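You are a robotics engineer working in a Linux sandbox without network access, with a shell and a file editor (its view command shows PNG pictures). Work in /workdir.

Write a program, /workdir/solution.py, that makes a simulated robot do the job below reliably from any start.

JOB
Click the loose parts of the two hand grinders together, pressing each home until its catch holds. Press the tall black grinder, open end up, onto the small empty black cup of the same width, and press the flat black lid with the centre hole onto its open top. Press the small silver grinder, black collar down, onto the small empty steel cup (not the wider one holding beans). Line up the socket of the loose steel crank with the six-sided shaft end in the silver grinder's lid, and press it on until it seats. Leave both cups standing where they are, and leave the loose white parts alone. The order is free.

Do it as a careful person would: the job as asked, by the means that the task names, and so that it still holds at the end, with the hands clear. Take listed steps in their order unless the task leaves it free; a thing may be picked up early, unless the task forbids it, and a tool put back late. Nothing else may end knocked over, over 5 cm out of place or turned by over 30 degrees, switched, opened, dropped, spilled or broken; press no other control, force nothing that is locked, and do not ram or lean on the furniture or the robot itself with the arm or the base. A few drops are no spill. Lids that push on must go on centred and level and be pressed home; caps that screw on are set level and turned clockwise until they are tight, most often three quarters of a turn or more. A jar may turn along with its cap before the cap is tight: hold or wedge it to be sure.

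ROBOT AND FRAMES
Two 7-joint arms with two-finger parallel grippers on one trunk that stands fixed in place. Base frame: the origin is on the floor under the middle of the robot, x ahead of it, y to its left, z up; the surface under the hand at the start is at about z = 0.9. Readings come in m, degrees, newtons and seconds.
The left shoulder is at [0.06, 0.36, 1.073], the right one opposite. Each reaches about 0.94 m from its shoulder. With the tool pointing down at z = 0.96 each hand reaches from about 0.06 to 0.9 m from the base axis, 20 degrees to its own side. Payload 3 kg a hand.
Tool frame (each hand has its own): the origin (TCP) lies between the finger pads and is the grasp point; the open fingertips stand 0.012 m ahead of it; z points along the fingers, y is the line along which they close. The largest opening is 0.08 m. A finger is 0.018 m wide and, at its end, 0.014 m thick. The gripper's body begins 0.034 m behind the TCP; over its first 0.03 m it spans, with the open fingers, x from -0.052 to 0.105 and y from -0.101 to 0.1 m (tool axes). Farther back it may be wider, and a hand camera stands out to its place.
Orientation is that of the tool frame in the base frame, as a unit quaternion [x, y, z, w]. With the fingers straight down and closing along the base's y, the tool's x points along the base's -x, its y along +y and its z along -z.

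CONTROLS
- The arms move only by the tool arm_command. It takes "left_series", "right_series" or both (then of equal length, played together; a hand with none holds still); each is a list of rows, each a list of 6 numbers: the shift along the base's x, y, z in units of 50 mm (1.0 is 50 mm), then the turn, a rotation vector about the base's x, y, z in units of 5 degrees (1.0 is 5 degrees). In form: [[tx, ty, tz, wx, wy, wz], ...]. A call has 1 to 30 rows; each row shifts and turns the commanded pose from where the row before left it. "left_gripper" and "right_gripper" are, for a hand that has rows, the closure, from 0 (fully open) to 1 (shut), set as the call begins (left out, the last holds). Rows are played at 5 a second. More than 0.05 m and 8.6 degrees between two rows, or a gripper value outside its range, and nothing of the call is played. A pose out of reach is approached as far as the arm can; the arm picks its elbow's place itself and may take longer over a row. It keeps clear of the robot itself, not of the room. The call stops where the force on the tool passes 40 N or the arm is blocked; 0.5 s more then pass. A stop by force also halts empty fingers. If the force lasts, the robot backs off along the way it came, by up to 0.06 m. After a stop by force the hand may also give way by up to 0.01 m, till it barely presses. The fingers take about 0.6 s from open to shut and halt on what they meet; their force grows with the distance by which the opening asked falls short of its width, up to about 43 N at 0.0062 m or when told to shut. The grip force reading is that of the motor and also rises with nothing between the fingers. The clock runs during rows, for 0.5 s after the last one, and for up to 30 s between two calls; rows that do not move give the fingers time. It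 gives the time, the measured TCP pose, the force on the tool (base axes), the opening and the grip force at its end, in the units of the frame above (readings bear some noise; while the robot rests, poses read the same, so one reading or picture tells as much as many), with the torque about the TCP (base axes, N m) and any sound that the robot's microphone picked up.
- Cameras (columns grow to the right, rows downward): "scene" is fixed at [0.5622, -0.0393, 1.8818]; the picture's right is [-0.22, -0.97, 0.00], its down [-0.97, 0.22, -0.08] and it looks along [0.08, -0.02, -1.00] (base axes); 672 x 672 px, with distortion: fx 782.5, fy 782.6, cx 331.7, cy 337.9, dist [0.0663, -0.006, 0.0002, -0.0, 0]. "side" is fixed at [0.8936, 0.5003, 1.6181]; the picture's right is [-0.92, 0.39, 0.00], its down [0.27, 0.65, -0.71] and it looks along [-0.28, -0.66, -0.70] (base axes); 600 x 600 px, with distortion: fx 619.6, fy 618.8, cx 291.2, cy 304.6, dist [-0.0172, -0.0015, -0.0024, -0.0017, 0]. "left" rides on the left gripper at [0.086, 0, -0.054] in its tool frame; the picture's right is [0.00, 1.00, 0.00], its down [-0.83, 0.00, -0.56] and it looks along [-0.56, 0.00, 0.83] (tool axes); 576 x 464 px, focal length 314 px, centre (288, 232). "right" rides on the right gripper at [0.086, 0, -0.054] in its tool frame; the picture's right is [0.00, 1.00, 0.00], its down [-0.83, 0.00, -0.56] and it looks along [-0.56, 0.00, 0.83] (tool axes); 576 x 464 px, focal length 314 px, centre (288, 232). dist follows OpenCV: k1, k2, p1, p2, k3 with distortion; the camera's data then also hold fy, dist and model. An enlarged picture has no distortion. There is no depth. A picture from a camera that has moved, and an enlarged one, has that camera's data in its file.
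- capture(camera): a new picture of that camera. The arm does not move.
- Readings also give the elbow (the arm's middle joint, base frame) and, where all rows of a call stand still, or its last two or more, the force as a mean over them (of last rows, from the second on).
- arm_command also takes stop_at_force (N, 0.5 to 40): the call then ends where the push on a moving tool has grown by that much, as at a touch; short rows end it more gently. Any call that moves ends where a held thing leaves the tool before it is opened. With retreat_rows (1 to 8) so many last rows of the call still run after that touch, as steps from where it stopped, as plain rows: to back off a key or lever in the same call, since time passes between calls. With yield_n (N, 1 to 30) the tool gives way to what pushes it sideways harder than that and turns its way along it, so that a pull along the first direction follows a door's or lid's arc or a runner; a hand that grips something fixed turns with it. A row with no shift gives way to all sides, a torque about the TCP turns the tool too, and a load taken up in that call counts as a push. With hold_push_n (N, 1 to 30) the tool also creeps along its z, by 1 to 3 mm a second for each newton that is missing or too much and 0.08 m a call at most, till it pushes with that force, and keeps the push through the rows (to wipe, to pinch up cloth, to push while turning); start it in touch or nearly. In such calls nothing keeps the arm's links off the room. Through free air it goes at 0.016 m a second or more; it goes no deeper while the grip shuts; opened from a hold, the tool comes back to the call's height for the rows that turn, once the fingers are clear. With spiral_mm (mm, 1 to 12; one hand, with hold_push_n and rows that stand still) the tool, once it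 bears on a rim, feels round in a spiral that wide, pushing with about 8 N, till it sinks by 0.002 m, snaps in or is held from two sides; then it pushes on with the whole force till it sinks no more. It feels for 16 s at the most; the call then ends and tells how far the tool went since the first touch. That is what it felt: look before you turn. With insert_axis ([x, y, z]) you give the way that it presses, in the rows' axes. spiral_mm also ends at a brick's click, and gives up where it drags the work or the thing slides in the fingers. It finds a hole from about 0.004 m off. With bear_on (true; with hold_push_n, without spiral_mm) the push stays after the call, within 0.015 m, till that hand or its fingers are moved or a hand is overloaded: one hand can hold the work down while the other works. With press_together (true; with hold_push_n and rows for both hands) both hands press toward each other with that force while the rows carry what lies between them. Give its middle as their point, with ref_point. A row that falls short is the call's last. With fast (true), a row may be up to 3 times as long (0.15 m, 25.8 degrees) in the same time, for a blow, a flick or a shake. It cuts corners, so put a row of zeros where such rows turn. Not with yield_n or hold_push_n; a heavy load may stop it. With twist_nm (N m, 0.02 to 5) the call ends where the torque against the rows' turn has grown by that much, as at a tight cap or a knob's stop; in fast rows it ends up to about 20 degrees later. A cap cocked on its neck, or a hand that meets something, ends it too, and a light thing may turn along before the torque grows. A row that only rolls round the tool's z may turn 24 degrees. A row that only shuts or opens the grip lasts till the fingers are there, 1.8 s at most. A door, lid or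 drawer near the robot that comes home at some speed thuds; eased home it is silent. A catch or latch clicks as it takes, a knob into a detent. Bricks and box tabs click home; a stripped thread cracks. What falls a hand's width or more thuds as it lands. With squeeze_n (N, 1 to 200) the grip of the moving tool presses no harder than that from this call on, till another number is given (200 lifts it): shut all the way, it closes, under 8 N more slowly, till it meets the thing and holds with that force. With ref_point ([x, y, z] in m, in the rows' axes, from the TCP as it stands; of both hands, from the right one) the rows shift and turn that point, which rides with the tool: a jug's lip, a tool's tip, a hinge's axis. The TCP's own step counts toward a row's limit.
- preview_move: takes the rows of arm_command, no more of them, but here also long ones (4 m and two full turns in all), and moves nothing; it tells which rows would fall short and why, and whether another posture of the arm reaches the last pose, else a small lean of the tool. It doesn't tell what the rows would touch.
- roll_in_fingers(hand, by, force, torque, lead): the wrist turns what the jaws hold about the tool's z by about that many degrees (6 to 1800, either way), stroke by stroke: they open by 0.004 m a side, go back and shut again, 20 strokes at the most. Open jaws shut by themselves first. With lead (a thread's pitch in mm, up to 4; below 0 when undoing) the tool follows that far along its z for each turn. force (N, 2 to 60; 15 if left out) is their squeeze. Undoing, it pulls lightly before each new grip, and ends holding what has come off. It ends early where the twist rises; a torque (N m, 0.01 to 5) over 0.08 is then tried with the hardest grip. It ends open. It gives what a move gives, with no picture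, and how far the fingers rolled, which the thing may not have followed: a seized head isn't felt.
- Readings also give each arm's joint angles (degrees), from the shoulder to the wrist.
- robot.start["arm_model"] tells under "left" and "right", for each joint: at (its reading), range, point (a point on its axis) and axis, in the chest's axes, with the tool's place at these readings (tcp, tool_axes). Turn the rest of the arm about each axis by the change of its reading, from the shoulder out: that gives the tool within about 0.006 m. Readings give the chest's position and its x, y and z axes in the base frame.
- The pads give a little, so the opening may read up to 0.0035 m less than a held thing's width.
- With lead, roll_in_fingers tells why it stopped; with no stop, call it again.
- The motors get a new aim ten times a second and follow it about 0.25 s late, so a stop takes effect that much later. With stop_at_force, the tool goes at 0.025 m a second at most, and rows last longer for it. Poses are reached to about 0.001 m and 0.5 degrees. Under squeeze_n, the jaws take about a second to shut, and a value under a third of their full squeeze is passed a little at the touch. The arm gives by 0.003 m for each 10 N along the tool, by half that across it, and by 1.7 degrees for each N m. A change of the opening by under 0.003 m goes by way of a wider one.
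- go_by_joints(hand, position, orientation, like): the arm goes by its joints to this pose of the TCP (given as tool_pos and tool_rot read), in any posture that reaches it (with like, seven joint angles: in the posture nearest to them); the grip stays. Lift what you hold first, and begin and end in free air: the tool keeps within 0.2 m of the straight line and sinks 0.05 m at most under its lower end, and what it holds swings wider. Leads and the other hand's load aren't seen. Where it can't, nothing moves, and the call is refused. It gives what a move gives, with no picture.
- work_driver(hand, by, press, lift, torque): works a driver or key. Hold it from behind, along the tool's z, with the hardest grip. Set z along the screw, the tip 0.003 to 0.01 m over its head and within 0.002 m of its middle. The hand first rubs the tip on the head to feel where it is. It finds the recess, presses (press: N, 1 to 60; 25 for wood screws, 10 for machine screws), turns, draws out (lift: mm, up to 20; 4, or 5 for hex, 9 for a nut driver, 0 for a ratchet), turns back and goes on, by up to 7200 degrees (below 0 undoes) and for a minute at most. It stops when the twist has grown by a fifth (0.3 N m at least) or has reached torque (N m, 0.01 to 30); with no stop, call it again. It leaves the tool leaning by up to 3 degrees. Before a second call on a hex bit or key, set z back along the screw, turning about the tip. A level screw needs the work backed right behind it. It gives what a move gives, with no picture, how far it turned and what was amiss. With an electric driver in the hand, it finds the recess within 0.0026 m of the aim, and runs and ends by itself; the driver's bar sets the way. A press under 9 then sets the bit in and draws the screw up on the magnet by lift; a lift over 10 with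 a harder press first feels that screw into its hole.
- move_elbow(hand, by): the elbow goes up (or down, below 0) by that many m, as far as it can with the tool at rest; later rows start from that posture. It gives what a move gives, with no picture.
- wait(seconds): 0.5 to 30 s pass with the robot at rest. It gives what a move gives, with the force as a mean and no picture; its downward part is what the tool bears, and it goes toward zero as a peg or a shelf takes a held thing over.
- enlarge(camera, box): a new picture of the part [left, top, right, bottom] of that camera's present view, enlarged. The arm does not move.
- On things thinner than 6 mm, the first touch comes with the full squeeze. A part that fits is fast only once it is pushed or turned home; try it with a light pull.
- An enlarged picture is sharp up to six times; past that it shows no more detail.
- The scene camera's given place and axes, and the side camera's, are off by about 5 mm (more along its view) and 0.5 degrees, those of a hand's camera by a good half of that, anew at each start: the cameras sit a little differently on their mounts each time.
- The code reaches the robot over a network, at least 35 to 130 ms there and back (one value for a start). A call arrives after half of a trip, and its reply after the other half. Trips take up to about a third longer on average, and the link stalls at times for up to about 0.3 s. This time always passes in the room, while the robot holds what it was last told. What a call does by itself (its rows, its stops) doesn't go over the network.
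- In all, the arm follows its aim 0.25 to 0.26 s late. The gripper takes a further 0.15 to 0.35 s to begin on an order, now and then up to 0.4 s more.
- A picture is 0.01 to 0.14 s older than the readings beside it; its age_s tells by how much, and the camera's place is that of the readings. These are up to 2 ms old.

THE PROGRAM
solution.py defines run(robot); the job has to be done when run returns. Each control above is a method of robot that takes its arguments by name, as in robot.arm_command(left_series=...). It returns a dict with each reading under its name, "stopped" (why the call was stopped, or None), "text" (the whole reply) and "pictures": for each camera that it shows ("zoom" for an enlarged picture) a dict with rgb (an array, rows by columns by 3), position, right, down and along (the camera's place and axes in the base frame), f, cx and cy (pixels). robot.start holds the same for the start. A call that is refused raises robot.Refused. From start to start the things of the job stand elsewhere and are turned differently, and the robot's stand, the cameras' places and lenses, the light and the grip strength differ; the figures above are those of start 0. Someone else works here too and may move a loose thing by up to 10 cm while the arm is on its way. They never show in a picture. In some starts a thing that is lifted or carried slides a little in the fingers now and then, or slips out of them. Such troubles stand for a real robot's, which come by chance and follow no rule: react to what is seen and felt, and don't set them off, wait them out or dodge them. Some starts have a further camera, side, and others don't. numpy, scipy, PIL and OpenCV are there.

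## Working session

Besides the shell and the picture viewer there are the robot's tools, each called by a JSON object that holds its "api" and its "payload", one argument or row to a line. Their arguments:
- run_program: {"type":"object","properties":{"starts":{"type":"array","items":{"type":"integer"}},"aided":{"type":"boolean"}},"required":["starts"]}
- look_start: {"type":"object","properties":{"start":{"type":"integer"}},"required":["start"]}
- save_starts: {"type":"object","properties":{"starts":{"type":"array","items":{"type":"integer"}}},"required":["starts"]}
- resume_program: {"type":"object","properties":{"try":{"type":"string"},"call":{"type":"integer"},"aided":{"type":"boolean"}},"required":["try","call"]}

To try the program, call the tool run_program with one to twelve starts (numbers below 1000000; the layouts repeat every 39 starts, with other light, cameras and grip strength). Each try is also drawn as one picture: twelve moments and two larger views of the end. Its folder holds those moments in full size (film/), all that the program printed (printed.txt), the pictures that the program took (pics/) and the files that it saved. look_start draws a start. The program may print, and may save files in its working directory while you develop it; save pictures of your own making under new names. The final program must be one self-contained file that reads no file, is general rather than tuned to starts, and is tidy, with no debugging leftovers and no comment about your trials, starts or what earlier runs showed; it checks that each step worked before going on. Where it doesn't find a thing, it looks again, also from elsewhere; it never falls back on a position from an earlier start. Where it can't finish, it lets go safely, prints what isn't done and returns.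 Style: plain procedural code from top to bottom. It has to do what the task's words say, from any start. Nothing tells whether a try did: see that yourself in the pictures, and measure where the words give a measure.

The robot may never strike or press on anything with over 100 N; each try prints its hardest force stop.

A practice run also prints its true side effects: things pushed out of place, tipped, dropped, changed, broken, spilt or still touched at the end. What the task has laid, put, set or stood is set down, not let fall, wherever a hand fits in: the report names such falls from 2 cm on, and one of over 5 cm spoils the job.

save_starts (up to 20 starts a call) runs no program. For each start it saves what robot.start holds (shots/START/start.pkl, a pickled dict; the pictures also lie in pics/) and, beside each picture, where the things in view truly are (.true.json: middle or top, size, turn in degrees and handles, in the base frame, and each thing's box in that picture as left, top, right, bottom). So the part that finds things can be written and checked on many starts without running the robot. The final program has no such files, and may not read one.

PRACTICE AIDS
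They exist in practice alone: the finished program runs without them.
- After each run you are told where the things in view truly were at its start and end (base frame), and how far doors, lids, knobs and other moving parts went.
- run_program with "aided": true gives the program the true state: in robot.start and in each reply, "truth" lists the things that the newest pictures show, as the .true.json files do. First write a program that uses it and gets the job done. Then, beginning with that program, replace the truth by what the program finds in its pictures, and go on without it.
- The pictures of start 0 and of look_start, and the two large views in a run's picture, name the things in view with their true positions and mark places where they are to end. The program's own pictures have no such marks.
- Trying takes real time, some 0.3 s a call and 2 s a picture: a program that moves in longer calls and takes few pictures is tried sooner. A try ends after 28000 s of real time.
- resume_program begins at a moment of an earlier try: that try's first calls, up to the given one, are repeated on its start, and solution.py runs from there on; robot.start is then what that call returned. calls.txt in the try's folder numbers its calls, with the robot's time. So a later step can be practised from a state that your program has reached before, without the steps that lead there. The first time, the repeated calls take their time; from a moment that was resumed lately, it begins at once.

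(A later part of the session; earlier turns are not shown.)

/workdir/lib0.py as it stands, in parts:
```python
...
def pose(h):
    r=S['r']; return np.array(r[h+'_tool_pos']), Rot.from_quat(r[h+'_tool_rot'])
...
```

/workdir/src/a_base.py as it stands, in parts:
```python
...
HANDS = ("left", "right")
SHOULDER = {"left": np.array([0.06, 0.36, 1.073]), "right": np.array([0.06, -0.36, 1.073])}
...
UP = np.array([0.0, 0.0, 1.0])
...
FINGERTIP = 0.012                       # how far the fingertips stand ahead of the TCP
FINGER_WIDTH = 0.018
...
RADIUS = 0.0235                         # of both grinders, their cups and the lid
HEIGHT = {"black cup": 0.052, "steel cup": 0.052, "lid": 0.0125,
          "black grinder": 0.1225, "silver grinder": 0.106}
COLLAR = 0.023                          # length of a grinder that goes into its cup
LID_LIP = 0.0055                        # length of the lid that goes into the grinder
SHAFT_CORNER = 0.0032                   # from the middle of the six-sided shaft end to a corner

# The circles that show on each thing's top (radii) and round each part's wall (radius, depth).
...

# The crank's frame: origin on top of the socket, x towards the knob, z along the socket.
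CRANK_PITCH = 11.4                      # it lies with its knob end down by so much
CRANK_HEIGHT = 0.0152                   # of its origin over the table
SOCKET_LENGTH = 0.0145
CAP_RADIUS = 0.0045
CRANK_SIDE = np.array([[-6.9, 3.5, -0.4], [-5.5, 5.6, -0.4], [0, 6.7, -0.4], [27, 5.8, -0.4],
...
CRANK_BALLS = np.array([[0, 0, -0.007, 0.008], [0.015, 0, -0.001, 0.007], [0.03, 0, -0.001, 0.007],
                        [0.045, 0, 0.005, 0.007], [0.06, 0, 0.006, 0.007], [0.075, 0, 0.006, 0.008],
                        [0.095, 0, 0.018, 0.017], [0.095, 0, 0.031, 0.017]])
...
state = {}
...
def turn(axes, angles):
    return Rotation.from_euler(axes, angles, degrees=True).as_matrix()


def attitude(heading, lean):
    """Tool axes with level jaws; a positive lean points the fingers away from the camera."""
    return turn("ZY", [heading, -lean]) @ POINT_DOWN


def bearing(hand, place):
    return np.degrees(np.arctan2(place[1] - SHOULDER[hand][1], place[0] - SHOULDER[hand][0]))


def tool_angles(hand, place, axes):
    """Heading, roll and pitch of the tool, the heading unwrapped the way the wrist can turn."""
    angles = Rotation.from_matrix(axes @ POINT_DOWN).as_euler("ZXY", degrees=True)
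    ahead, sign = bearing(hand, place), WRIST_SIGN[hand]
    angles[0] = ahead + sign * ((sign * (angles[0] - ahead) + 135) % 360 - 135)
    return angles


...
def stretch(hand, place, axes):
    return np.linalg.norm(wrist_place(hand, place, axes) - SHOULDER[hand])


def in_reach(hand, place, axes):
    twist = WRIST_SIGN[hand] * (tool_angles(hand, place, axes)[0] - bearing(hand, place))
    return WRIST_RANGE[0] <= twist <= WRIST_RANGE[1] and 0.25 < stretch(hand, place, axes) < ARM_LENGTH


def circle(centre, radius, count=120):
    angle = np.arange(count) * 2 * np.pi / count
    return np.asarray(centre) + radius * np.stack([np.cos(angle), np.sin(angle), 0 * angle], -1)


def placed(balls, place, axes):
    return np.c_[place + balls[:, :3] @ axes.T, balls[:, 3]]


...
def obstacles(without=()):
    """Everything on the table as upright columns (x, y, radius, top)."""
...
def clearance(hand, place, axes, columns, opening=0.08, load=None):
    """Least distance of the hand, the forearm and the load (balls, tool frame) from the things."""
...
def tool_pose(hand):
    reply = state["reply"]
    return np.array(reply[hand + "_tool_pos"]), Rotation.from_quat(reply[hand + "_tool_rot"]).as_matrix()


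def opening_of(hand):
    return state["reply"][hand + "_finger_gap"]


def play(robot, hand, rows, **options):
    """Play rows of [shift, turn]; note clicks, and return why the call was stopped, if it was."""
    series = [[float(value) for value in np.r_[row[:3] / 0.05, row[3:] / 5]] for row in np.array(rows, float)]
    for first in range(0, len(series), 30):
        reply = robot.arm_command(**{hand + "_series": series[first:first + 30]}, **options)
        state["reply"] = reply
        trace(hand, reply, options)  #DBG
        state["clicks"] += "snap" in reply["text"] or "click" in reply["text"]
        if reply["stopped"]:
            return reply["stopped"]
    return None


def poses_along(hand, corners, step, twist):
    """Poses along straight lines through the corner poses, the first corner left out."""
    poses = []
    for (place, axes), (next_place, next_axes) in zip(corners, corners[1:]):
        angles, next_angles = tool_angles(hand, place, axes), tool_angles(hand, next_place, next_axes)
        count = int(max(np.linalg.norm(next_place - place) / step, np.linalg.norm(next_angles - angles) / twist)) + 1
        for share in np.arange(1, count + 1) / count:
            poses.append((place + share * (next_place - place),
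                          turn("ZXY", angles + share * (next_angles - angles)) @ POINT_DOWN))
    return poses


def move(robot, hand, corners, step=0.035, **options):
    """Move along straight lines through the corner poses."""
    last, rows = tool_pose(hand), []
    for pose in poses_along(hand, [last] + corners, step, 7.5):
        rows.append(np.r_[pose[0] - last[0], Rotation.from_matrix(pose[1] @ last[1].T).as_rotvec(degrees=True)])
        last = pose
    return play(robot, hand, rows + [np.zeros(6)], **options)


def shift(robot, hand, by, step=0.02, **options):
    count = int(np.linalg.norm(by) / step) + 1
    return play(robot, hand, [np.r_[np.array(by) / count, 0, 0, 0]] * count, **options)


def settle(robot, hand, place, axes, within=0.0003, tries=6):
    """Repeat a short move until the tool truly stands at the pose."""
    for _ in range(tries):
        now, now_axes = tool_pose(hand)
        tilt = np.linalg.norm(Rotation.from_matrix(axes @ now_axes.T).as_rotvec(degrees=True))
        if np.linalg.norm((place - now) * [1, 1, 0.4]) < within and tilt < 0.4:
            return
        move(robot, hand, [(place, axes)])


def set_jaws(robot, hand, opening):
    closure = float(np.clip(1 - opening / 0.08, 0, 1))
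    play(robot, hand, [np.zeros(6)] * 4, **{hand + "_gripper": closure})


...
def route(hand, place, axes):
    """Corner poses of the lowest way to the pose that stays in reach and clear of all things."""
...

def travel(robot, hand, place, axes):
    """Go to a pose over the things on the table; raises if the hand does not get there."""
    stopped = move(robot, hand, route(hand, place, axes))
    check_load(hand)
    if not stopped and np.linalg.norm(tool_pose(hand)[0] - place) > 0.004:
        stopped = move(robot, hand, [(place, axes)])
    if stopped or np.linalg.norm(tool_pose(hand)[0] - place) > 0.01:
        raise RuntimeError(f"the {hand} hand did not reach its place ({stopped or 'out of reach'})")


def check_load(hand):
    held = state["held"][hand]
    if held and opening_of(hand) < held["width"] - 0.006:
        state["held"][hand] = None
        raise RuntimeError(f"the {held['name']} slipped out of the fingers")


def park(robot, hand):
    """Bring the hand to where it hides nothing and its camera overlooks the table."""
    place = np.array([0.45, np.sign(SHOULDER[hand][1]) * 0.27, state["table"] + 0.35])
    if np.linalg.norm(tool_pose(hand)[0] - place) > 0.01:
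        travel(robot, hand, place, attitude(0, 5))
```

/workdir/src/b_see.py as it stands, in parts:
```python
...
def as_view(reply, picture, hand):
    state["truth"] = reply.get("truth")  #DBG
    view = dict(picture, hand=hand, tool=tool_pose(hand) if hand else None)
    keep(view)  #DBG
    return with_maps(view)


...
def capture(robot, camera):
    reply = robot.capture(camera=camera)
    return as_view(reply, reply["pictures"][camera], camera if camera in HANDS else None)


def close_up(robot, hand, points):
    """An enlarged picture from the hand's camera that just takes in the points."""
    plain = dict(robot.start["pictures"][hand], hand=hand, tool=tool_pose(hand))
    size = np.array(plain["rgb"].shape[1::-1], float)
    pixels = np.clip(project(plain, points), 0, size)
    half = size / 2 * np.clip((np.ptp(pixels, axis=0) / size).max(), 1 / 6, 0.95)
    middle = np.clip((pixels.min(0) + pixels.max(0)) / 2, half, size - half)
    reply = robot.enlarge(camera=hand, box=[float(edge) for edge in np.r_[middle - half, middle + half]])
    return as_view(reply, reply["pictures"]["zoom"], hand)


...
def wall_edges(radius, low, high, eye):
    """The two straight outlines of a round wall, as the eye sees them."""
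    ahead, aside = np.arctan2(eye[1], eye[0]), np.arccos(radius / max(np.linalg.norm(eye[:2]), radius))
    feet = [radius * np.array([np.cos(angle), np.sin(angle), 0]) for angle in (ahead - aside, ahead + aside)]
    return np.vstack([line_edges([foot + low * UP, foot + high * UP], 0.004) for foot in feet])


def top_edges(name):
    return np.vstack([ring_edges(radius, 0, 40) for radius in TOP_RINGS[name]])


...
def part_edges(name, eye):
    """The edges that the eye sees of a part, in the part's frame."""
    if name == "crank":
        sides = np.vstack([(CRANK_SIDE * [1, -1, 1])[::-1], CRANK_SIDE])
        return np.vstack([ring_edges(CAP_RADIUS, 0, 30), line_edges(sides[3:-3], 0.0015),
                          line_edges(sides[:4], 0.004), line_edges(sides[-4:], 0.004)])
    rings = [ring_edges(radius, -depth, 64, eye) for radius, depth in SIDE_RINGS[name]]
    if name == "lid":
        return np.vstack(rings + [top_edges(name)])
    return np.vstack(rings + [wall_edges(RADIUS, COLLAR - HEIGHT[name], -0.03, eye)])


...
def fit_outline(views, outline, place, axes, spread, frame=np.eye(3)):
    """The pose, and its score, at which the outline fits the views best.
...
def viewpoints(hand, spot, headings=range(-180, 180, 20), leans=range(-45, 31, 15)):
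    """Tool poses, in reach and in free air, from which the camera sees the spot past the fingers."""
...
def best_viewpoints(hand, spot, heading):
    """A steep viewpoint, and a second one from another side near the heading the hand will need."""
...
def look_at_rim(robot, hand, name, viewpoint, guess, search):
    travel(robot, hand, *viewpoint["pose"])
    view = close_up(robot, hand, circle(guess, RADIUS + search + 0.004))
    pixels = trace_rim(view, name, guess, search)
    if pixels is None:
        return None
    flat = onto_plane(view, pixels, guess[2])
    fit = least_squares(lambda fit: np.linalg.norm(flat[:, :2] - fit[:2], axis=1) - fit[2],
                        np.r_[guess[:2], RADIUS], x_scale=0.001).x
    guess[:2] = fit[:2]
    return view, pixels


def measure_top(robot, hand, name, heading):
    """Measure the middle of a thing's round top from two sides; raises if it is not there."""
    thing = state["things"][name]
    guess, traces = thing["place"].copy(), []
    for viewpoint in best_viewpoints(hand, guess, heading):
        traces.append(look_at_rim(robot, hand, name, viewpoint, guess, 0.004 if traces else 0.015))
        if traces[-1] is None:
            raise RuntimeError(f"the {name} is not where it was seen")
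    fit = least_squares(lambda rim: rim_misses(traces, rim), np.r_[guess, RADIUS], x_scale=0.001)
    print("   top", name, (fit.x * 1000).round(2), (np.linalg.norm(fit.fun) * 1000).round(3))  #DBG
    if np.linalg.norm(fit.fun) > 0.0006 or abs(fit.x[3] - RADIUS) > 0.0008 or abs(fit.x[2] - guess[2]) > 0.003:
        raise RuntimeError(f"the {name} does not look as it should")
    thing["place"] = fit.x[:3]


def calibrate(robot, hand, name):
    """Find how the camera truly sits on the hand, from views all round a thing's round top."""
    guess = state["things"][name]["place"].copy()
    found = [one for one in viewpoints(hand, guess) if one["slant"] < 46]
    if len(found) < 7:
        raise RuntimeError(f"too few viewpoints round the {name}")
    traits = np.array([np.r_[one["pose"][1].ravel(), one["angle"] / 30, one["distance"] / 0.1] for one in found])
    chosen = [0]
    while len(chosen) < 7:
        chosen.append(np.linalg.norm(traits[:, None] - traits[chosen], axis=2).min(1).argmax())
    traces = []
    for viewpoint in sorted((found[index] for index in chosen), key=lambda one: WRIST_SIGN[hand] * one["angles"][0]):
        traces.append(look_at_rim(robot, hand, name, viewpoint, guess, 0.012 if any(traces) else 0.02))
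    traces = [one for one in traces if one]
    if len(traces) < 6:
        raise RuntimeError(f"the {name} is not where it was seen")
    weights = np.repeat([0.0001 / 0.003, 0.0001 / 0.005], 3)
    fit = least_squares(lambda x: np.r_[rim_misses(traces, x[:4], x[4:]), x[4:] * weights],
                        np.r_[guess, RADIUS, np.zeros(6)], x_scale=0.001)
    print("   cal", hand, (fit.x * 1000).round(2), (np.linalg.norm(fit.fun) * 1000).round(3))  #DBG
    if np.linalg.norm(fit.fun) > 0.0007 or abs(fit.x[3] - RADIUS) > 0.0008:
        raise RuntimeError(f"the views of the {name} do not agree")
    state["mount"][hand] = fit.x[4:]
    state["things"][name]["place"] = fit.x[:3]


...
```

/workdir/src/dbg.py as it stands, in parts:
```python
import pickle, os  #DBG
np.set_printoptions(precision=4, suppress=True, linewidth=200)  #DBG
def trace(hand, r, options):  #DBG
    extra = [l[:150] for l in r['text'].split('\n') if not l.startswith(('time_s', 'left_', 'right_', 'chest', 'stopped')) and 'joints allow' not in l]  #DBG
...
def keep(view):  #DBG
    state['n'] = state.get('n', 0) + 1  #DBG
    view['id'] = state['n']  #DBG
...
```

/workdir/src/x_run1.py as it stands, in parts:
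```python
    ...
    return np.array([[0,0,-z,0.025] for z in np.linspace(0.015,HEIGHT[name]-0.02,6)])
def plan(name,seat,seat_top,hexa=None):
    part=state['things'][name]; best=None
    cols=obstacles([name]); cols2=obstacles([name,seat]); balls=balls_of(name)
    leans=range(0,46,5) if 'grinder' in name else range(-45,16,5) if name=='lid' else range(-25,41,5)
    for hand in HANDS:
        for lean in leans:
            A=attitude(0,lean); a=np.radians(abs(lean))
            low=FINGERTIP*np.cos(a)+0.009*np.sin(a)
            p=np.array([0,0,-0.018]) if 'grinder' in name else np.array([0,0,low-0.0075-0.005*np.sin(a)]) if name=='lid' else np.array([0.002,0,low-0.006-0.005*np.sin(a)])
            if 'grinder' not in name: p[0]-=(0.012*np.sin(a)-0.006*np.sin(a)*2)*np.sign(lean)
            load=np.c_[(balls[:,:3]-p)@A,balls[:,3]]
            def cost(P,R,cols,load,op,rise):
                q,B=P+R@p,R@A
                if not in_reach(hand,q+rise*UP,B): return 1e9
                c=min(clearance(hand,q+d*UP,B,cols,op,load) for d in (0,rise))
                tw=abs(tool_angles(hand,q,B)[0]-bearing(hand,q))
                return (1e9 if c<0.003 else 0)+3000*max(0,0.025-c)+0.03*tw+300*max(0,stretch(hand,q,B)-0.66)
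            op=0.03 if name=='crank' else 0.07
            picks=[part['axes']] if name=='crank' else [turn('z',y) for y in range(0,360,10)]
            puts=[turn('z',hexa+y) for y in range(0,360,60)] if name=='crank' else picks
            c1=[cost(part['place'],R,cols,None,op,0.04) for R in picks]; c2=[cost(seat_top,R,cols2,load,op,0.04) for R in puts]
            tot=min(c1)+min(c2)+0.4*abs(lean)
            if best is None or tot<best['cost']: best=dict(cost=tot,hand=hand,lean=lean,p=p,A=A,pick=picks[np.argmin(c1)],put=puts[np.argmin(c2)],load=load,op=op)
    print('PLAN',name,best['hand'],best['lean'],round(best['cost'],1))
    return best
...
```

View /workdir/v/m1.png

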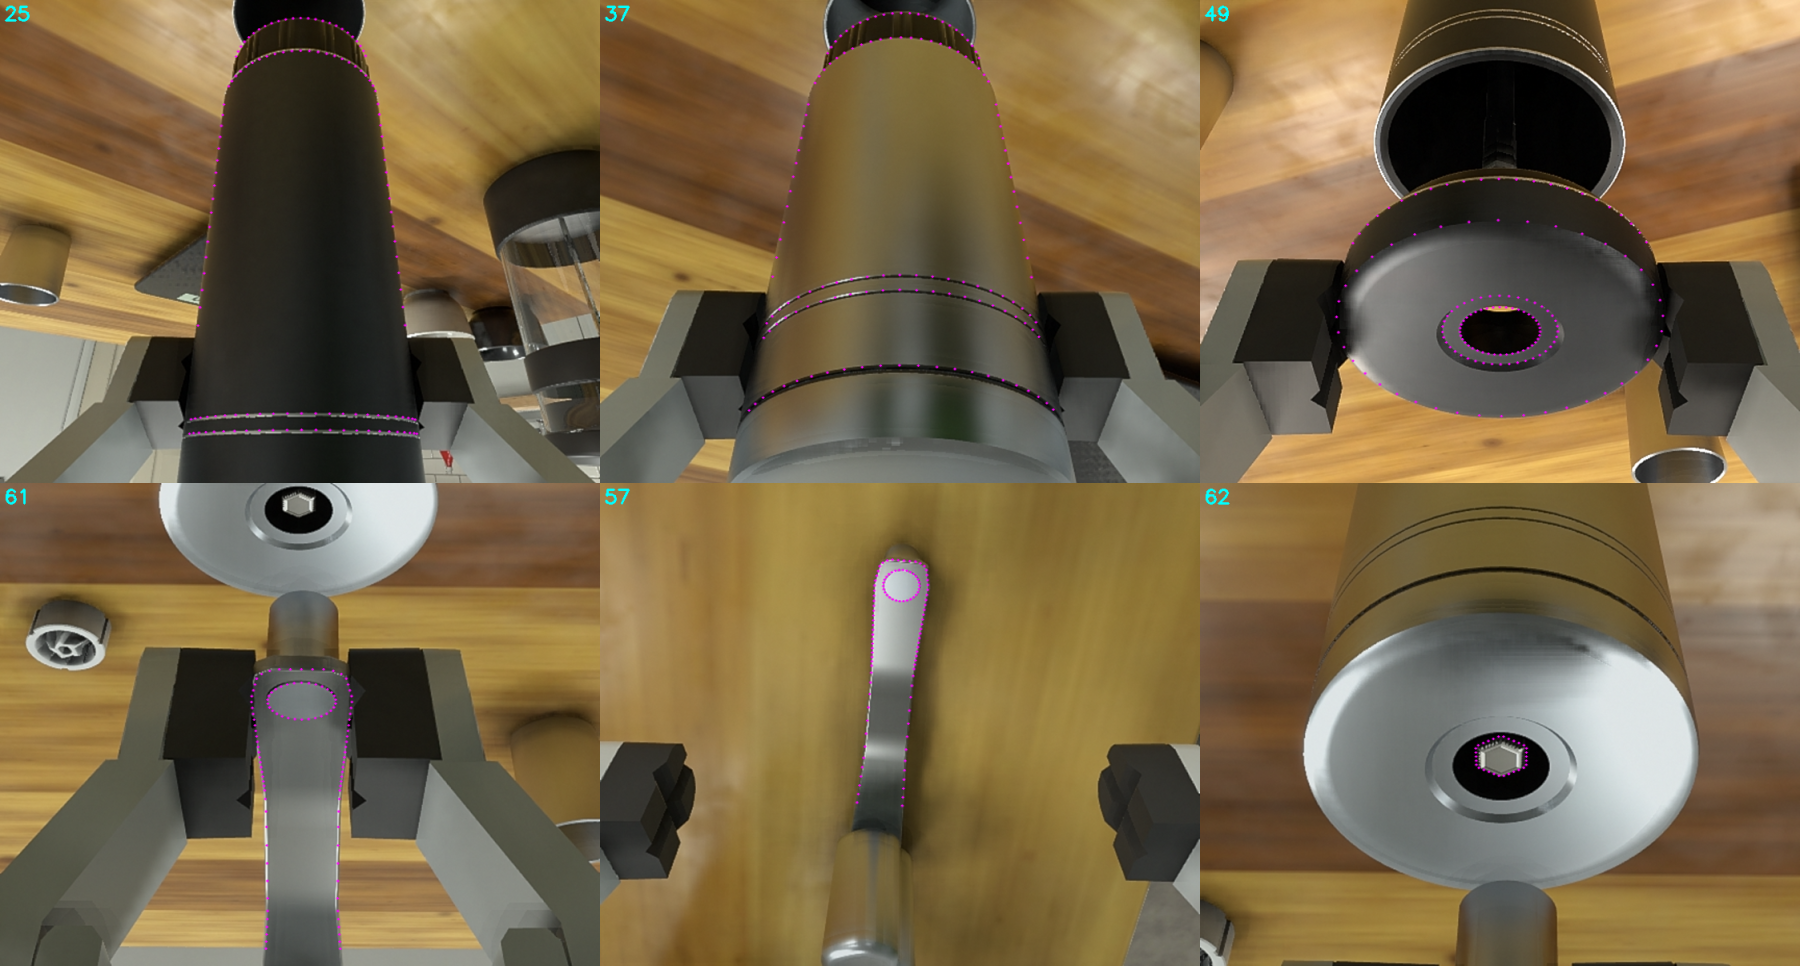

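```bash
cd /workdir; python3 - <<'EOF'
s=open('src/a_base.py').read()
a=s.index('def play('); b=s.index('def poses_along')
s=s[:a]+'''def listen(reply):
    state["clicks"] += "snap" in reply["text"] or "click" in reply["text"]


def play(robot, hand, rows, **options):
    """Play rows of [shift, turn]; return why the call was stopped, if it was."""
    rows = np.array(rows, float)
    for part in np.split(rows, range(30, len(rows), 30)):
        reply = robot.arm_command(**{hand + "_series": (part / [0.05, 0.05, 0.05, 5, 5, 5]).tolist()}, **options)
        state["reply"] = reply
        trace(hand, reply, options)  #DBG
        listen(reply)
        if reply["stopped"]:
            state["aim"][hand] = tool_pose(hand)
            return reply["stopped"]
        place, axes = state["aim"][hand]
        for row in part:
            place, axes = place + row[:3], Rotation.from_rotvec(row[3:], degrees=True).as_matrix() @ axes
        state["aim"][hand] = place, axes
    return None


'''+s[b:]
s=s.replace('''    last, rows = tool_pose(hand), []
''','''    last, rows = state["aim"][hand], []
''')
a=s.index('def settle('); b=s.index('def set_jaws')
s=s[:a]+'''def settle(robot, hand, place, axes, point=np.zeros(3)):
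    """Come down to the pose, again and again, till a point of the tool truly stands over its place."""
    aim = place
    for _ in range(6):
        move(robot, hand, [(aim + 0.003 * UP, axes), (aim, axes)], step=0.01)
        now, now_axes = tool_pose(hand)
        miss = now + now_axes @ point - place - axes @ point
        if np.linalg.norm(miss[:2]) < 0.00025:
            return
        aim = aim - 0.6 * miss


'''+s[b:]
a=s.index('def travel('); b=s.index('def check_load')
s=s[:a]+'''def travel(robot, hand, place, axes):
    """Go to a pose over the things on the table; raises if the hand does not get there."""
    for _ in range(2):
        stopped = move(robot, hand, route(hand, place, axes))
        check_load(hand)
        now, now_axes = tool_pose(hand)
        if np.linalg.norm(now - place) < 0.003 and angle_between(now_axes, axes) < 2:
            return
        state["aim"][hand] = now, now_axes
        if stopped and "force" in stopped:
            break
    raise RuntimeError(f"the {hand} hand did not reach its place ({stopped or 'out of reach'})")


'''+s[b:]
s=s.replace('''def attitude(''','''def angle_between(axes, other):
    return np.degrees(Rotation.from_matrix(axes @ other.T).magnitude())


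def attitude(''')
a=s.index('def park(')
s=s[:a]+'''def park(robot, hand):
    """Bring the hand back to where it hides nothing and is out of the other one's way."""
    place = np.array([0.38, SHOULDER[hand][1], state["table"] + 0.35])
    if np.linalg.norm(tool_pose(hand)[0] - place) > 0.01:
        travel(robot, hand, place, attitude(0, 0))
'''
s=s.replace('''HEIGHT = {"black cup": 0.052, "steel cup": 0.052, "lid": 0.0125,
          "black grinder": 0.1225, "silver grinder": 0.106}
COLLAR = 0.023                          # length of a grinder that goes into its cup
LID_LIP = 0.0055                        # length of the lid that goes into the grinder
SHAFT_CORNER = 0.0032                   # from the middle of the six-sided shaft end to a corner
''','''SHAFT_CORNER = 0.003                    # from the middle of the six-sided shaft end to a corner
SHAFT_DEPTH = 0.002                     # of the shaft end under the silver grinder's top

# A round thing's origin is the middle of its top, the crank's the top of its socket.
HEIGHT = {"black cup": 0.052, "steel cup": 0.052, "black grinder": 0.1225, "silver grinder": 0.1058,
          "lid": 0.013, "crank": 0.0152}
SEAT = {"black grinder": "black cup", "silver grinder": "steel cup", "lid": "black grinder", "crank": "silver grinder"}
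RISE = {"black grinder": 0.0996, "silver grinder": 0.0837, "lid": 0.0075, "crank": 0.0024}   # over the seat, when home
TIP = {"black grinder": 0.115, "silver grinder": 0.0985, "lid": 0.013, "crank": 0.0145}      # the edge that goes in first
WIDTH = {"black grinder": 0.0467, "silver grinder": 0.0467, "lid": 0.0457, "crank": 0.0126}  # as the shut jaws read it
''')
s=s.replace('''# The crank's frame: origin on top of the socket, x towards the knob, z along the socket.''','''# The crank's x points to the knob and its z along the socket.''')
s=s.replace('''CRANK_HEIGHT = 0.0152                   # of its origin over the table
SOCKET_LENGTH = 0.0145
''','')
s=s.replace('''opening_of(hand) < held["width"] - 0.006''','''opening_of(hand) < WIDTH[held["name"]] - 0.006''')
open('src/a_base.py','w').write(s)

s=open('src/b_see.py').read()
s=s.replace('wall_edges(RADIUS, COLLAR - HEIGHT[name], -0.03, eye)','wall_edges(RADIUS, -RISE[name], -0.03, eye)')
s=s.replace('''    state["truth"] = reply.get("truth")  #DBG
''','''    state["truth"] = reply.get("truth")  #DBG
    listen(reply)
''')
s=s.replace('''    thing["place"] = fit.x[:3]

''','''    thing["place"] = fit.x[:3]
    return [view for view, _ in traces]


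def measure_shaft(views):
    """Find how the six-sided shaft end in the silver grinder's lid is turned."""
    thing = state["things"]["silver grinder"]
    _, thing["axes"], score = fit_outline(views, hexagon_edges, thing["place"] - SHAFT_DEPTH * UP, np.eye(3),
                                          [0.0005, 0.0005, 0, 0, 0, 31])
    print("   shaft", Rotation.from_matrix(thing["axes"]).as_rotvec(degrees=True)[2].round(1), round(score, 2), [t["yaw"] for t in state["truth"] or [] if t["name"] == "small coffee grinder"])  #DBG
    if score < 0.3:
        raise RuntimeError("the shaft end does not show clearly")


def measure_crank(robot, hand, heading):
    """Measure how the crank lies, from two sides; raises if it is not there."""
    thing, views = state["things"]["crank"], []
    for viewpoint in best_viewpoints(hand, thing["place"] + 0.02 * thing["axes"][:, 0], heading):
        travel(robot, hand, *viewpoint["pose"])
        views.append(close_up(robot, hand, placed(CRANK_BALLS[:6], thing["place"], thing["axes"])[:, :3], 0.025))
        spread = [0.015, 0.015, 0, 0, 0, 12] if len(views) == 1 else [0.002, 0.002, 0.002, 0, 0, 1]
        thing["place"], thing["axes"], score = fit_outline(
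            views, lambda eye: part_edges("crank", eye), thing["place"], thing["axes"], spread)
        print("   crank", (thing["place"] * 1000).round(2), Rotation.from_matrix(thing["axes"]).as_euler("ZYX", degrees=True).round(1), round(score, 2))  #DBG
        if score < 0.5:
            raise RuntimeError("the crank is not where it was seen")

''',1)
s=s.replace('''def close_up(robot, hand, points):
    """An enlarged picture from the hand's camera that just takes in the points."""
''','''def close_up(robot, hand, points, margin):
    """An enlarged picture from the hand's camera that takes in the points and a margin round them."""
    points = (np.reshape(points, (-1, 1, 3)) + circle([0, 0, 0], margin, 12)).reshape(-1, 3)
''')
s=s.replace('close_up(robot, hand, circle(guess, RADIUS + search + 0.004))','close_up(robot, hand, guess, RADIUS + search + 0.004)')
open('src/b_see.py','w').write(s)
EOF
cat > src/d_work.py <<'EOF'


# ---------------------------------------------------------------- choosing a grip

def fingertip(lean, inset):
    """A point on the fingertips' end, in the tool frame, that nears their lowest edge as the tool leans."""
    return np.array([np.clip(lean * 0.0004, inset - FINGER_WIDTH / 2, FINGER_WIDTH / 2 - inset), 0, FINGERTIP])


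def grips_of(name):
    """The tool's poses in the part's frame from which the jaws hold it well and leave its joint free."""
    if "grinder" in name:
        return [(-0.018 * UP, attitude(0, lean)) for lean in range(0, 46, 5)]
    target, leans = ([0, 0, -0.0068], range(-45, 16, 5)) if name == "lid" else ([0.002, 0, -0.006], range(-25, 41, 5))
    return [(target - attitude(0, lean) @ fingertip(lean, 0.002), attitude(0, lean)) for lean in leans]


def lean_of(axes):
    return np.degrees(np.arcsin(-axes[2, 0]))


def tool_for(grip, place, axes):
    """The tool's pose at which a part in this grip has the given pose."""
    return place + axes @ grip[0], axes @ grip[1]


def grip_on(tool, place, axes):
    return (tool[0] - place) @ axes, axes.T @ tool[1]


def held_pose(hand):
    (place, axes), grip = tool_pose(hand), state["held"][hand]["grip"]
    return place - axes @ grip[1].T @ grip[0], axes @ grip[1].T


def load_of(name, grip):
    """Balls in the tool frame that cover a part in this grip."""
    if name == "crank":
        balls = CRANK_BALLS
    elif name == "lid":
        balls = np.c_[circle(-0.006 * UP, 0.015, 8), np.full(8, 0.009)]
    else:
        balls = np.array([[0, 0, -depth, 0.025] for depth in np.linspace(0.015, HEIGHT[name] - 0.02, 6)])
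    return placed(balls, -grip[0] @ grip[1], grip[1].T)


def cheapest(hand, name, grip, place, turns, columns, load=None):
    """Of the ways the part may be turned at a place, the one that suits the arm best: (cost, axes)."""
    best = (np.inf, None)
    for axes in turns:
        low, tool_axes = tool_for(grip, place, axes)
        high = low + 0.045 * UP
        if not in_reach(hand, high, tool_axes) or not in_reach(hand, low, tool_axes):
            continue
        room = min(clearance(hand, spot, tool_axes, columns, WIDTH[name] + 0.02, load) for spot in (low, high))
        twist = abs(tool_angles(hand, low, tool_axes)[0] - bearing(hand, low))
        cost = 3000 * max(0, 0.025 - room) + 0.03 * twist + 300 * max(0, stretch(hand, high, tool_axes) - 0.66)
        if room > 0.003 and cost < best[0]:
            best = (cost, axes)
    return best


ANY_TURN = [turn("z", heading) for heading in range(0, 360, 12)]


def home_of(name):
    """Where the part's origin is once it is pressed home."""
    return state["things"][SEAT[name]]["place"] + RISE[name] * UP


def best_pick(hand, name, grip):
    thing = state["things"][name]
    return cheapest(hand, name, grip, thing["place"], [thing["axes"]] if name == "crank" else ANY_TURN,
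                    obstacles(without=[name]))


def best_put(hand, name, grip):
    shaft = state["things"][SEAT[name]]["axes"]
    turns = [shaft @ turn("z", heading) for heading in range(0, 360, 60)] if name == "crank" else ANY_TURN
    return cheapest(hand, name, grip, home_of(name), turns, obstacles(without=[name, *stack_under(name)]),
                    load_of(name, grip))


def stack_under(name):
    return [SEAT[name], *stack_under(SEAT[name])] if name in SEAT and name not in state["loose"] - {name} else []


def plan(name, hands=HANDS):
    """The hand, grip and turns with which the part is best brought to its seat."""
    plans = []
    for hand in hands:
        for grip in grips_of(name):
            pick_cost, pick = best_pick(hand, name, grip)
            put_cost, put = best_put(hand, name, grip) if pick is not None else (np.inf, None)
            plans.append({"name": name, "hand": hand, "grip": grip, "pick": pick, "put": put,
                          "cost": pick_cost + put_cost + 0.4 * abs(lean_of(grip[1]))})
    best = min(plans, key=lambda one: one["cost"])
    print("PLAN", name, best["hand"], round(lean_of(best["grip"][1])), round(best["cost"], 1))  #DBG
    return best


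# ---------------------------------------------------------------- taking a part

def look_again(robot, hand, name):
    """Follow a thing that has moved a little since it was measured; return how far. Raises if it is gone."""
    thing = state["things"][name]
    if name == "crank":
        view = close_up(robot, hand, placed(CRANK_BALLS[:6], thing["place"], thing["axes"])[:, :3], 0.02)
        place, axes, score = fit_outline([view], lambda eye: part_edges(name, eye), thing["place"], thing["axes"],
                                         [0.008, 0.008, 0, 0, 0, 6])
    else:
        view = close_up(robot, hand, thing["place"], RADIUS + 0.012)
        place, axes, score = fit_outline([view], lambda eye: top_edges(name), thing["place"], thing["axes"],
                                         [0.008, 0.008, 0, 0, 0, 0])
    moved = np.linalg.norm(place - thing["place"]) + 0.0004 * angle_between(axes, thing["axes"])
    print("   again", name, view["id"], ((place - thing["place"]) * 1000).round(2), round(angle_between(axes, thing["axes"]), 1), round(score, 2))  #DBG
    if score < 0.25:
        raise RuntimeError(f"the {name} is no longer where it was")
    return moved


def take(robot, choice):
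    """Grip the part as planned and lift it."""
    name, hand, thing = choice["name"], choice["hand"], state["things"][choice["name"]]
    place, axes = tool_for(choice["grip"], thing["place"], choice["pick"])
    travel(robot, hand, place + 0.045 * UP, axes)
    set_jaws(robot, hand, WIDTH[name] + 0.02)
    if look_again(robot, hand, name) > 0.003:
        raise RuntimeError(f"the {name} has moved")
    if move(robot, hand, [(place + 0.003 * UP, axes)], stop_at_force=6):
        raise RuntimeError(f"the fingers met something on their way to the {name}")
    settle(robot, hand, place, axes)
    set_jaws(robot, hand, 0)
    if abs(opening_of(hand) - WIDTH[name]) > 0.003:
        set_jaws(robot, hand, WIDTH[name] + 0.02)
        raise RuntimeError(f"the jaws did not close on the {name}")
    place, axes = grip_on(tool_pose(hand), thing["place"], choice["pick"])
    grip = place * [1, 0, 1], attitude(0, lean_of(axes))
    state["held"][hand] = {"name": name, "grip": grip, "balls": load_of(name, grip),
                           "from": (thing["place"], choice["pick"])}
    del state["things"][name]
    shift(robot, hand, 0.03 * UP, step=0.01)
    check_load(hand)
    check_grip(robot, hand)  #DBG


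def check_grip(robot, hand):
    """See how the part sits in the fingers; if it has slid, take its new grip and return True."""
    held = state["held"][hand]
    name, (place, axes), tool = held["name"], held_pose(hand), tool_pose(hand)
    view = close_up(robot, hand, placed(held["balls"], *tool)[:6 if name == "crank" else None, :3], 0.03)
    new_place, new_axes, score = fit_outline([view], lambda eye: part_edges(name, eye), place, axes,
                                             [0.008, 0.0005, 0.008, 0.3, 10, 0.3], tool[1])
    slide = new_place - TIP[name] * new_axes[:, 2] - place + TIP[name] * axes[:, 2]
    print("   grip", name, view["id"], "tip", (slide @ axes * 1000).round(2), "turn", Rotation.from_matrix(axes.T @ new_axes).as_rotvec(degrees=True).round(1), round(score, 2), true_grip(hand))  #DBG
    return False


# ---------------------------------------------------------------- making a joint

def bring(robot, hand):
    """Carry the part over its seat and check both once more; return how the part is to be turned."""
    held = state["held"][hand]
    name = held["name"]
    _, axes = best_put(hand, name, held["grip"])
    if axes is None:
        raise RuntimeError(f"the {name} cannot be brought to its seat in this grip")
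    place, tool_axes = tool_for(held["grip"], home_of(name), axes)
    aside = -0.04 * max(0, tool_axes[2, 0]) * tool_axes[:, 0] * [1, 1, 0]
    travel(robot, hand, place + aside + (TIP[name] - RISE[name] + 0.03) * UP, tool_axes)
    check_grip(robot, hand)
    if look_again(robot, hand, SEAT[name]) > 0.003:
        raise RuntimeError(f"the {SEAT[name]} has moved")
    return axes


def height_left(hand):
    """How far the held part still is above its home."""
    return held_pose(hand)[0][2] - home_of(state["held"][hand]["name"])[2]


def feel_in(robot, hand, axes):
    """Lower the part into its seat; where it lands on the rim, lift it and try a little to the side."""
    held = state["held"][hand]
    name, grip = held["name"], held["grip"]
    way = TIP[name] - RISE[name]
    tip = (-TIP[name] * UP - grip[0]) @ grip[1]
    for aside in [np.zeros(3), *circle([0, 0, 0], 0.0007, 6), *circle([0, 0, 0], 0.0014, 9)]:
        settle(robot, hand, *tool_for(grip, home_of(name) + aside + (way + 0.0025) * UP, axes), tip)
        shift(robot, hand, -(way + 0.004) * UP, step=0.0012, stop_at_force=4)
        check_load(hand)
        print("FEEL", name, (aside * 1000).round(1), ((held_pose(hand)[0] - TIP[name] * held_pose(hand)[1][:, 2] + TIP[name] * UP - home_of(name)) * 1000).round(1))  #DBG
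        if height_left(hand) < 0.58 * way:
            return
    raise RuntimeError(f"the {name} did not find its way in")


def press(robot, hand, clicks, forces, way):
    """Press straight down, harder each time, till more than so many clicks have been heard."""
    for force in forces:
        if state["clicks"] > clicks:
            break
        shift(robot, hand, -(way + 0.0006 * force) * UP, step=0.002, stop_at_force=force)
        print("PRESS", force, (tool_pose(hand)[0] * 1000).round(1), state["clicks"] - clicks)  #DBG
    return state["clicks"] > clicks


def release(robot, hand):
    """Open the jaws, note where the part stays, and rise clear of it."""
    name, (place, axes) = state["held"][hand]["name"], held_pose(hand)
    state["things"][name] = {"place": place, "axes": axes if name == "crank" else np.eye(3)}
    state["held"][hand] = None
    set_jaws(robot, hand, WIDTH[name] + 0.02)
    shift(robot, hand, (0.04 if "grinder" in name else 0.02) * UP)


def press_with_fingertips(robot, hand, name, clicks):
    """Push a part that is already in its seat the rest of the way, with shut fingers on its middle."""
    axes = state["aim"][hand][1]
    place = state["things"][name]["place"] - axes @ fingertip(lean_of(axes), 0)
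    set_jaws(robot, hand, 0)
    settle(robot, hand, place + 0.005 * UP, axes)
    home = press(robot, hand, clicks, (12, 20, 30), 0.012)
    print("HOME", name, ((tool_pose(hand)[0] + axes @ fingertip(lean_of(axes), 0) - home_of(name)) * 1000).round(1), home)  #DBG
    shift(robot, hand, 0.03 * UP)
    return home


def join(robot, choice):
    """Measure a part and its seat, bring them together and press till the catch clicks."""
    name, hand = choice["name"], choice["hand"]
    park(robot, HANDS[hand == "left"])
    set_jaws(robot, hand, 0.08)
    if hand not in state["calibrated"]:
        calibrate(robot, hand)
    heading = tool_angles(hand, *tool_for(choice["grip"], state["things"][name]["place"], choice["pick"]))[0]
    views = measure_top(robot, hand, SEAT[name], heading)
    if name == "crank":
        measure_shaft(views)
        measure_crank(robot, hand, heading)
    else:
        measure_top(robot, hand, name, heading)
    choice = plan(name, [hand])
    if not np.isfinite(choice["cost"]):
        raise RuntimeError(f"no grip on the {name} is in reach")
    take(robot, choice)
    axes = bring(robot, hand)
    clicks = state["clicks"]
    feel_in(robot, hand, axes)
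    home = press(robot, hand, clicks, (12, 20, 30) if "grinder" in name else (8,), 0.008)
    print("LEFT", name, round(height_left(hand) * 1000, 1), home)  #DBG
    release(robot, hand)
    capture(robot, hand); show(robot, hand, name)  #DBG
    if not home:
        home = press_with_fingertips(robot, hand, name, clicks)
        capture(robot, hand); show(robot, hand, name)  #DBG
    state["things"][name]["place"][2] = home_of(name)[2]
    state["loose"].remove(name)
    if not home:
        print(f"the {name} did not click")
EOF
python3 - <<'EOF'
s=open('/workdir/src/d_work.py').read()
s=s.replace('''obstacles(without=[name, *stack_under(name)])''','''obstacles(without=[name, SEAT[name]])''')
a=s.index('def stack_under'); b=s.index('def plan(')
s=s[:a]+s[b:]
open('/workdir/src/d_work.py','w').write(s)
s=open('/workdir/src/b_see.py').read()
a=s.index('def calibrate('); b=s.index('    traits = ')
s=s[:a]+'''def calibrate(robot, hand):
    """Find how the camera truly sits on the hand, from views all round a thing's round top."""
    options = {name: [one for one in viewpoints(hand, thing["place"]) if one["slant"] < 46]
               for name, thing in state["things"].items()
               if name != "crank" and not any(SEAT[part] == name for part in SEAT.keys() - state["loose"])}
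    name = max(options, key=lambda name: len(options[name]))
    guess, found = state["things"][name]["place"].copy(), options[name]
    if len(found) < 7:
        raise RuntimeError(f"too few viewpoints round the {name}")
'''+s[b:]
s=s.replace('''    state["mount"][hand] = fit.x[4:]
''','''    state["mount"][hand] = fit.x[4:]
    state["calibrated"].add(hand)
''')
s=s.replace('print("   cal", hand,','print("   cal", hand, name,')
open('/workdir/src/b_see.py','w').write(s)
EOF
cat > src/x_aid.py <<'EOF'
NAMES={'tall grinder catch cup':'black cup','small grinder catch cup':'steel cup','tall grinder lid':'lid','tall coffee grinder':'black grinder','small grinder lid':'silver grinder'}
def from_truth(truth):
    for t in truth or []:
        n=NAMES.get(t['name'])
        if n and not any(h and h['name']==n for h in state['held'].values()):
            state['things'][n]={'place':np.array([*t['centre'][:2],t['foot_top_z'][1]]),'axes':np.eye(3),'tilt':t['tilt']}
        if t['name']=='small grinder crank handle' and not any(h and h['name']=='crank' for h in state['held'].values()):
            A=turn('ZY',[t['yaw'],t['tilt']])
            state['things']['crank']={'place':np.array(t['centre'])+A@[-0.049,0,0.0035],'axes':A,'tilt':t['tilt']-11}
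def init(robot):
    state.update(reply=robot.start,mount={h:np.zeros(6) for h in HANDS},table=0.9,things={},held={h:None for h in HANDS},clicks=0,clutter=np.zeros((0,4)),calibrated=set(),loose=set(SEAT))
    state['aim']={h:tool_pose(h) for h in HANDS}
    from_truth(robot.start['truth'])
def survey(robot,first):
    for h in HANDS: park(robot,h)
    for c in ('scene','side'):
        if c in robot.start['pictures']: capture(robot,c); from_truth(state['truth'])
    for h in HANDS:
        if state['held'][h]: continue
        set_jaws(robot,h,0.08)
        s=np.sign(SHOULDER[h][1])
        for p,l in (([0.55,0.3*s,1.28],-8),([0.68,0.08*s,1.28],-22))[:2 if first else 1]:
            travel(robot,h,np.array(p),attitude(0,l)); capture(robot,h); from_truth(state['truth'])
        park(robot,h)
    if first:
        g=state['things']['black grinder']['place']
        state['clutter']=np.array([[g[0]-0.111,g[1]+0.445,0.055,1.125],[g[0]-0.12,g[1]-0.57,0.056,0.983],[g[0]+0.24,g[1]+0.16,0.03,0.96]])
    print('SURVEY',{n:(t['place'].round(3).tolist(),t.get('tilt')) for n,t in state['things'].items()})
def run(robot):
    init(robot)
    for k in range(4):
        try:
            survey(robot,k==0)
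            if any(abs(t.get('tilt',0))>15 for t in state['things'].values()): print('FALLEN'); break
            for h in HANDS:
                if state['held'][h]:
                    P,R=state['held'][h]['from']; q,B=tool_for(state['held'][h]['grip'],P,R)
                    travel(robot,h,q+0.02*UP,B); shift(robot,h,-0.025*UP,0.003,stop_at_force=3); release(robot,h)
            while state['loose']:
                ready=[n for n in state['loose'] if SEAT[n] not in state['loose']]
                c=min((plan(n) for n in sorted(ready)),key=lambda c:c['cost'])
                if not np.isfinite(c['cost']): print('NOPLAN'); return
                join(robot,c)
            break
        except RuntimeError as e:
            print('ERR',e)
    for h in HANDS: park(robot,h)
    capture(robot,'scene')
    print('END',state['loose'],state['clicks'],'\n'*1500)
EOF
cat >> src/dbg.py <<'EOF'
TN={'black grinder':'tall coffee grinder','silver grinder':'small coffee grinder','lid':'tall grinder lid','crank':'small grinder crank handle'}  #DBG
def true_grip(hand):  #DBG
    p, A = held_pose(hand)  #DBG
    return [('TRUE', ((np.array(t['centre']) - p) @ A * 1000).round(1), t.get('yaw'), t.get('tilt')) for t in state['truth'] or [] if t['name'] == TN[state['held'][hand]['name']]]  #DBG
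def show(robot, hand, name):  #DBG
    for t in state['truth'] or []:  #DBG
        if t['name'] == TN[name]: print('   TRUE', name, state['n'], t['centre'], t.get('yaw'), t.get('tilt'))  #DBG
EOF
cat > build.sh <<'EOF'
cd /workdir/src; cat a_base.py b_see.py d_work.py dbg.py x_aid.py > ../solution.py; python3 -m pyflakes ../solution.py 2>/dev/null; python3 -c "import ast;ast.parse(open('../solution.py').read())"
EOF
sh build.sh
```

```text
(no output)
```

{"api": "run_program", "payload": {
  "starts": [0],
  "aided": true
}}

```text
start 0: the program ran to its end; ended at 275 s after 168 calls; force stops 0; side effects: tall grinder tipped; tall grinder is still touched; picture: runs/009_start0/film.png
truly, at the start (base frame, m): tall grinder catch cup middle [0.684, 0.136, 0.926], turned -163.0 degrees; tall coffee grinder middle [0.81, -0.04, 0.973], turned 90.0 degrees; small grinder catch cup middle [0.723, -0.033, 0.926], turned 100.0 degrees; small grinder hex drive middle [0.79, -0.3, 0.998], turned 90.0 degrees; plunger middle [0.699, 0.405, 1.023], turned 110.0 degrees; coffee press middle [0.69, 0.43, 0.986], turned 110.0 degrees; tall grinder lid middle [0.77, 0.23, 0.906], turned 90.0 degrees; small grinder lid middle [0.79, -0.3, 1.0], turned 90.0 degrees; small grinder crank handle middle [0.66, -0.181, 0.902], turned 90.0 degrees; small grinder crank knob middle [0.66, -0.13, 0.923], turned to -0.0 degrees (shut 0.0, open 360.0); small coffee grinder middle [0.79, -0.3, 0.961], turned 90.0 degrees; tall grinder shaft middle [0.81, -0.04, 0.957], turned to -0.0 degrees (shut 0.0, open 360.0); tall grinder ring burr middle [0.81, -0.04, 0.918], turned 90.0 degrees; kitchen scale middle [0.99, 0.31, 0.909], turned 90.0 degrees
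truly, at the end (base frame, m): tall grinder catch cup middle [0.676, 0.041, 0.926], turned -157.0 degrees; tall coffee grinder middle [0.357, -0.359, 1.229], turned -8.0 degrees; small grinder catch cup middle [0.723, -0.033, 0.926], turned 100.0 degrees; tall grinder shaft middle [0.346, -0.359, 1.218], turned to 0.0 degrees (shut 0.0, open 360.0); plunger middle [0.699, 0.405, 1.023], turned 110.0 degrees; coffee press middle [0.69, 0.43, 0.986], turned 110.0 degrees
truly, parts that move: small grinder crank knob turns from 0 (shut) to 360 (open) degrees: -0 at the start, -0 to 0.2 on the way, 0.2 at the end; tall grinder shaft turns from 0 (shut) to 360 (open) degrees: -0 at the start, -0 to -0 on the way, 0 at the end
.01 -0.02 0.0 g 0.0668   
260.2 r 0.8097 -0.0404 1.0046 [ 96.2   0.2 -45. ] F -0.5 0.6 0.2 T -0.02 -0.01 0.02 g 0.0668   
261.4 r 0.8108 -0.0393 1.0045 [ 96.2   0.2 -45. ] F 0.9 0.8 0.5 T 0.02 0.0 -0.02 g 0.0668   
263.1 r 0.8108 -0.0393 1.0046 [ 96.2   0.2 -45. ] F 0.6 -0.3 0.5 T 0.04 0.01 -0.03 g 0.0463 {'right_gripper': 1.0}  
264.5 r 0.8105 -0.0398 1.0343 [ 96.1   0.2 -44.9] F -0.6 0.4 -2.0 T -0.02 -0.02 0.02 g 0.0463   
   grip black grinder 53 tip [-0.04  0.39  0.32] turn [ 0.2 -0.1  0. ] 0.56 [('TRUE', array([ -0.5,   0.5, -49.8]), 90.0, 0)]
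270.1 r 0.6772 0.0401 1.0797 [-11.7   0.2 -44.9] F -0.4 -0.7 -1.2 T -0.04 0.02 0.02 g 0.0463   
   grip black grinder 54 tip [ 1.66  0.49 -1.66] turn [ 0.2 -0.8 -0. ] 0.47 [('TRUE', array([  0.4,  -0.3, -49.2]), -18.0, 1)]
   again black cup 55 [ 0.98 -0.26  0.  ] 0.0 0.08
ERR the black cup is no longer where it was
275.0 r 0.3799 -0.3595 1.2511 [ 0.1  0.2 -0. ] F -0.3 -0.1 -1.1 T 0.01 -0.08 -0.01 g 0.0463   
END {'lid', 'black grinder'} 2
```

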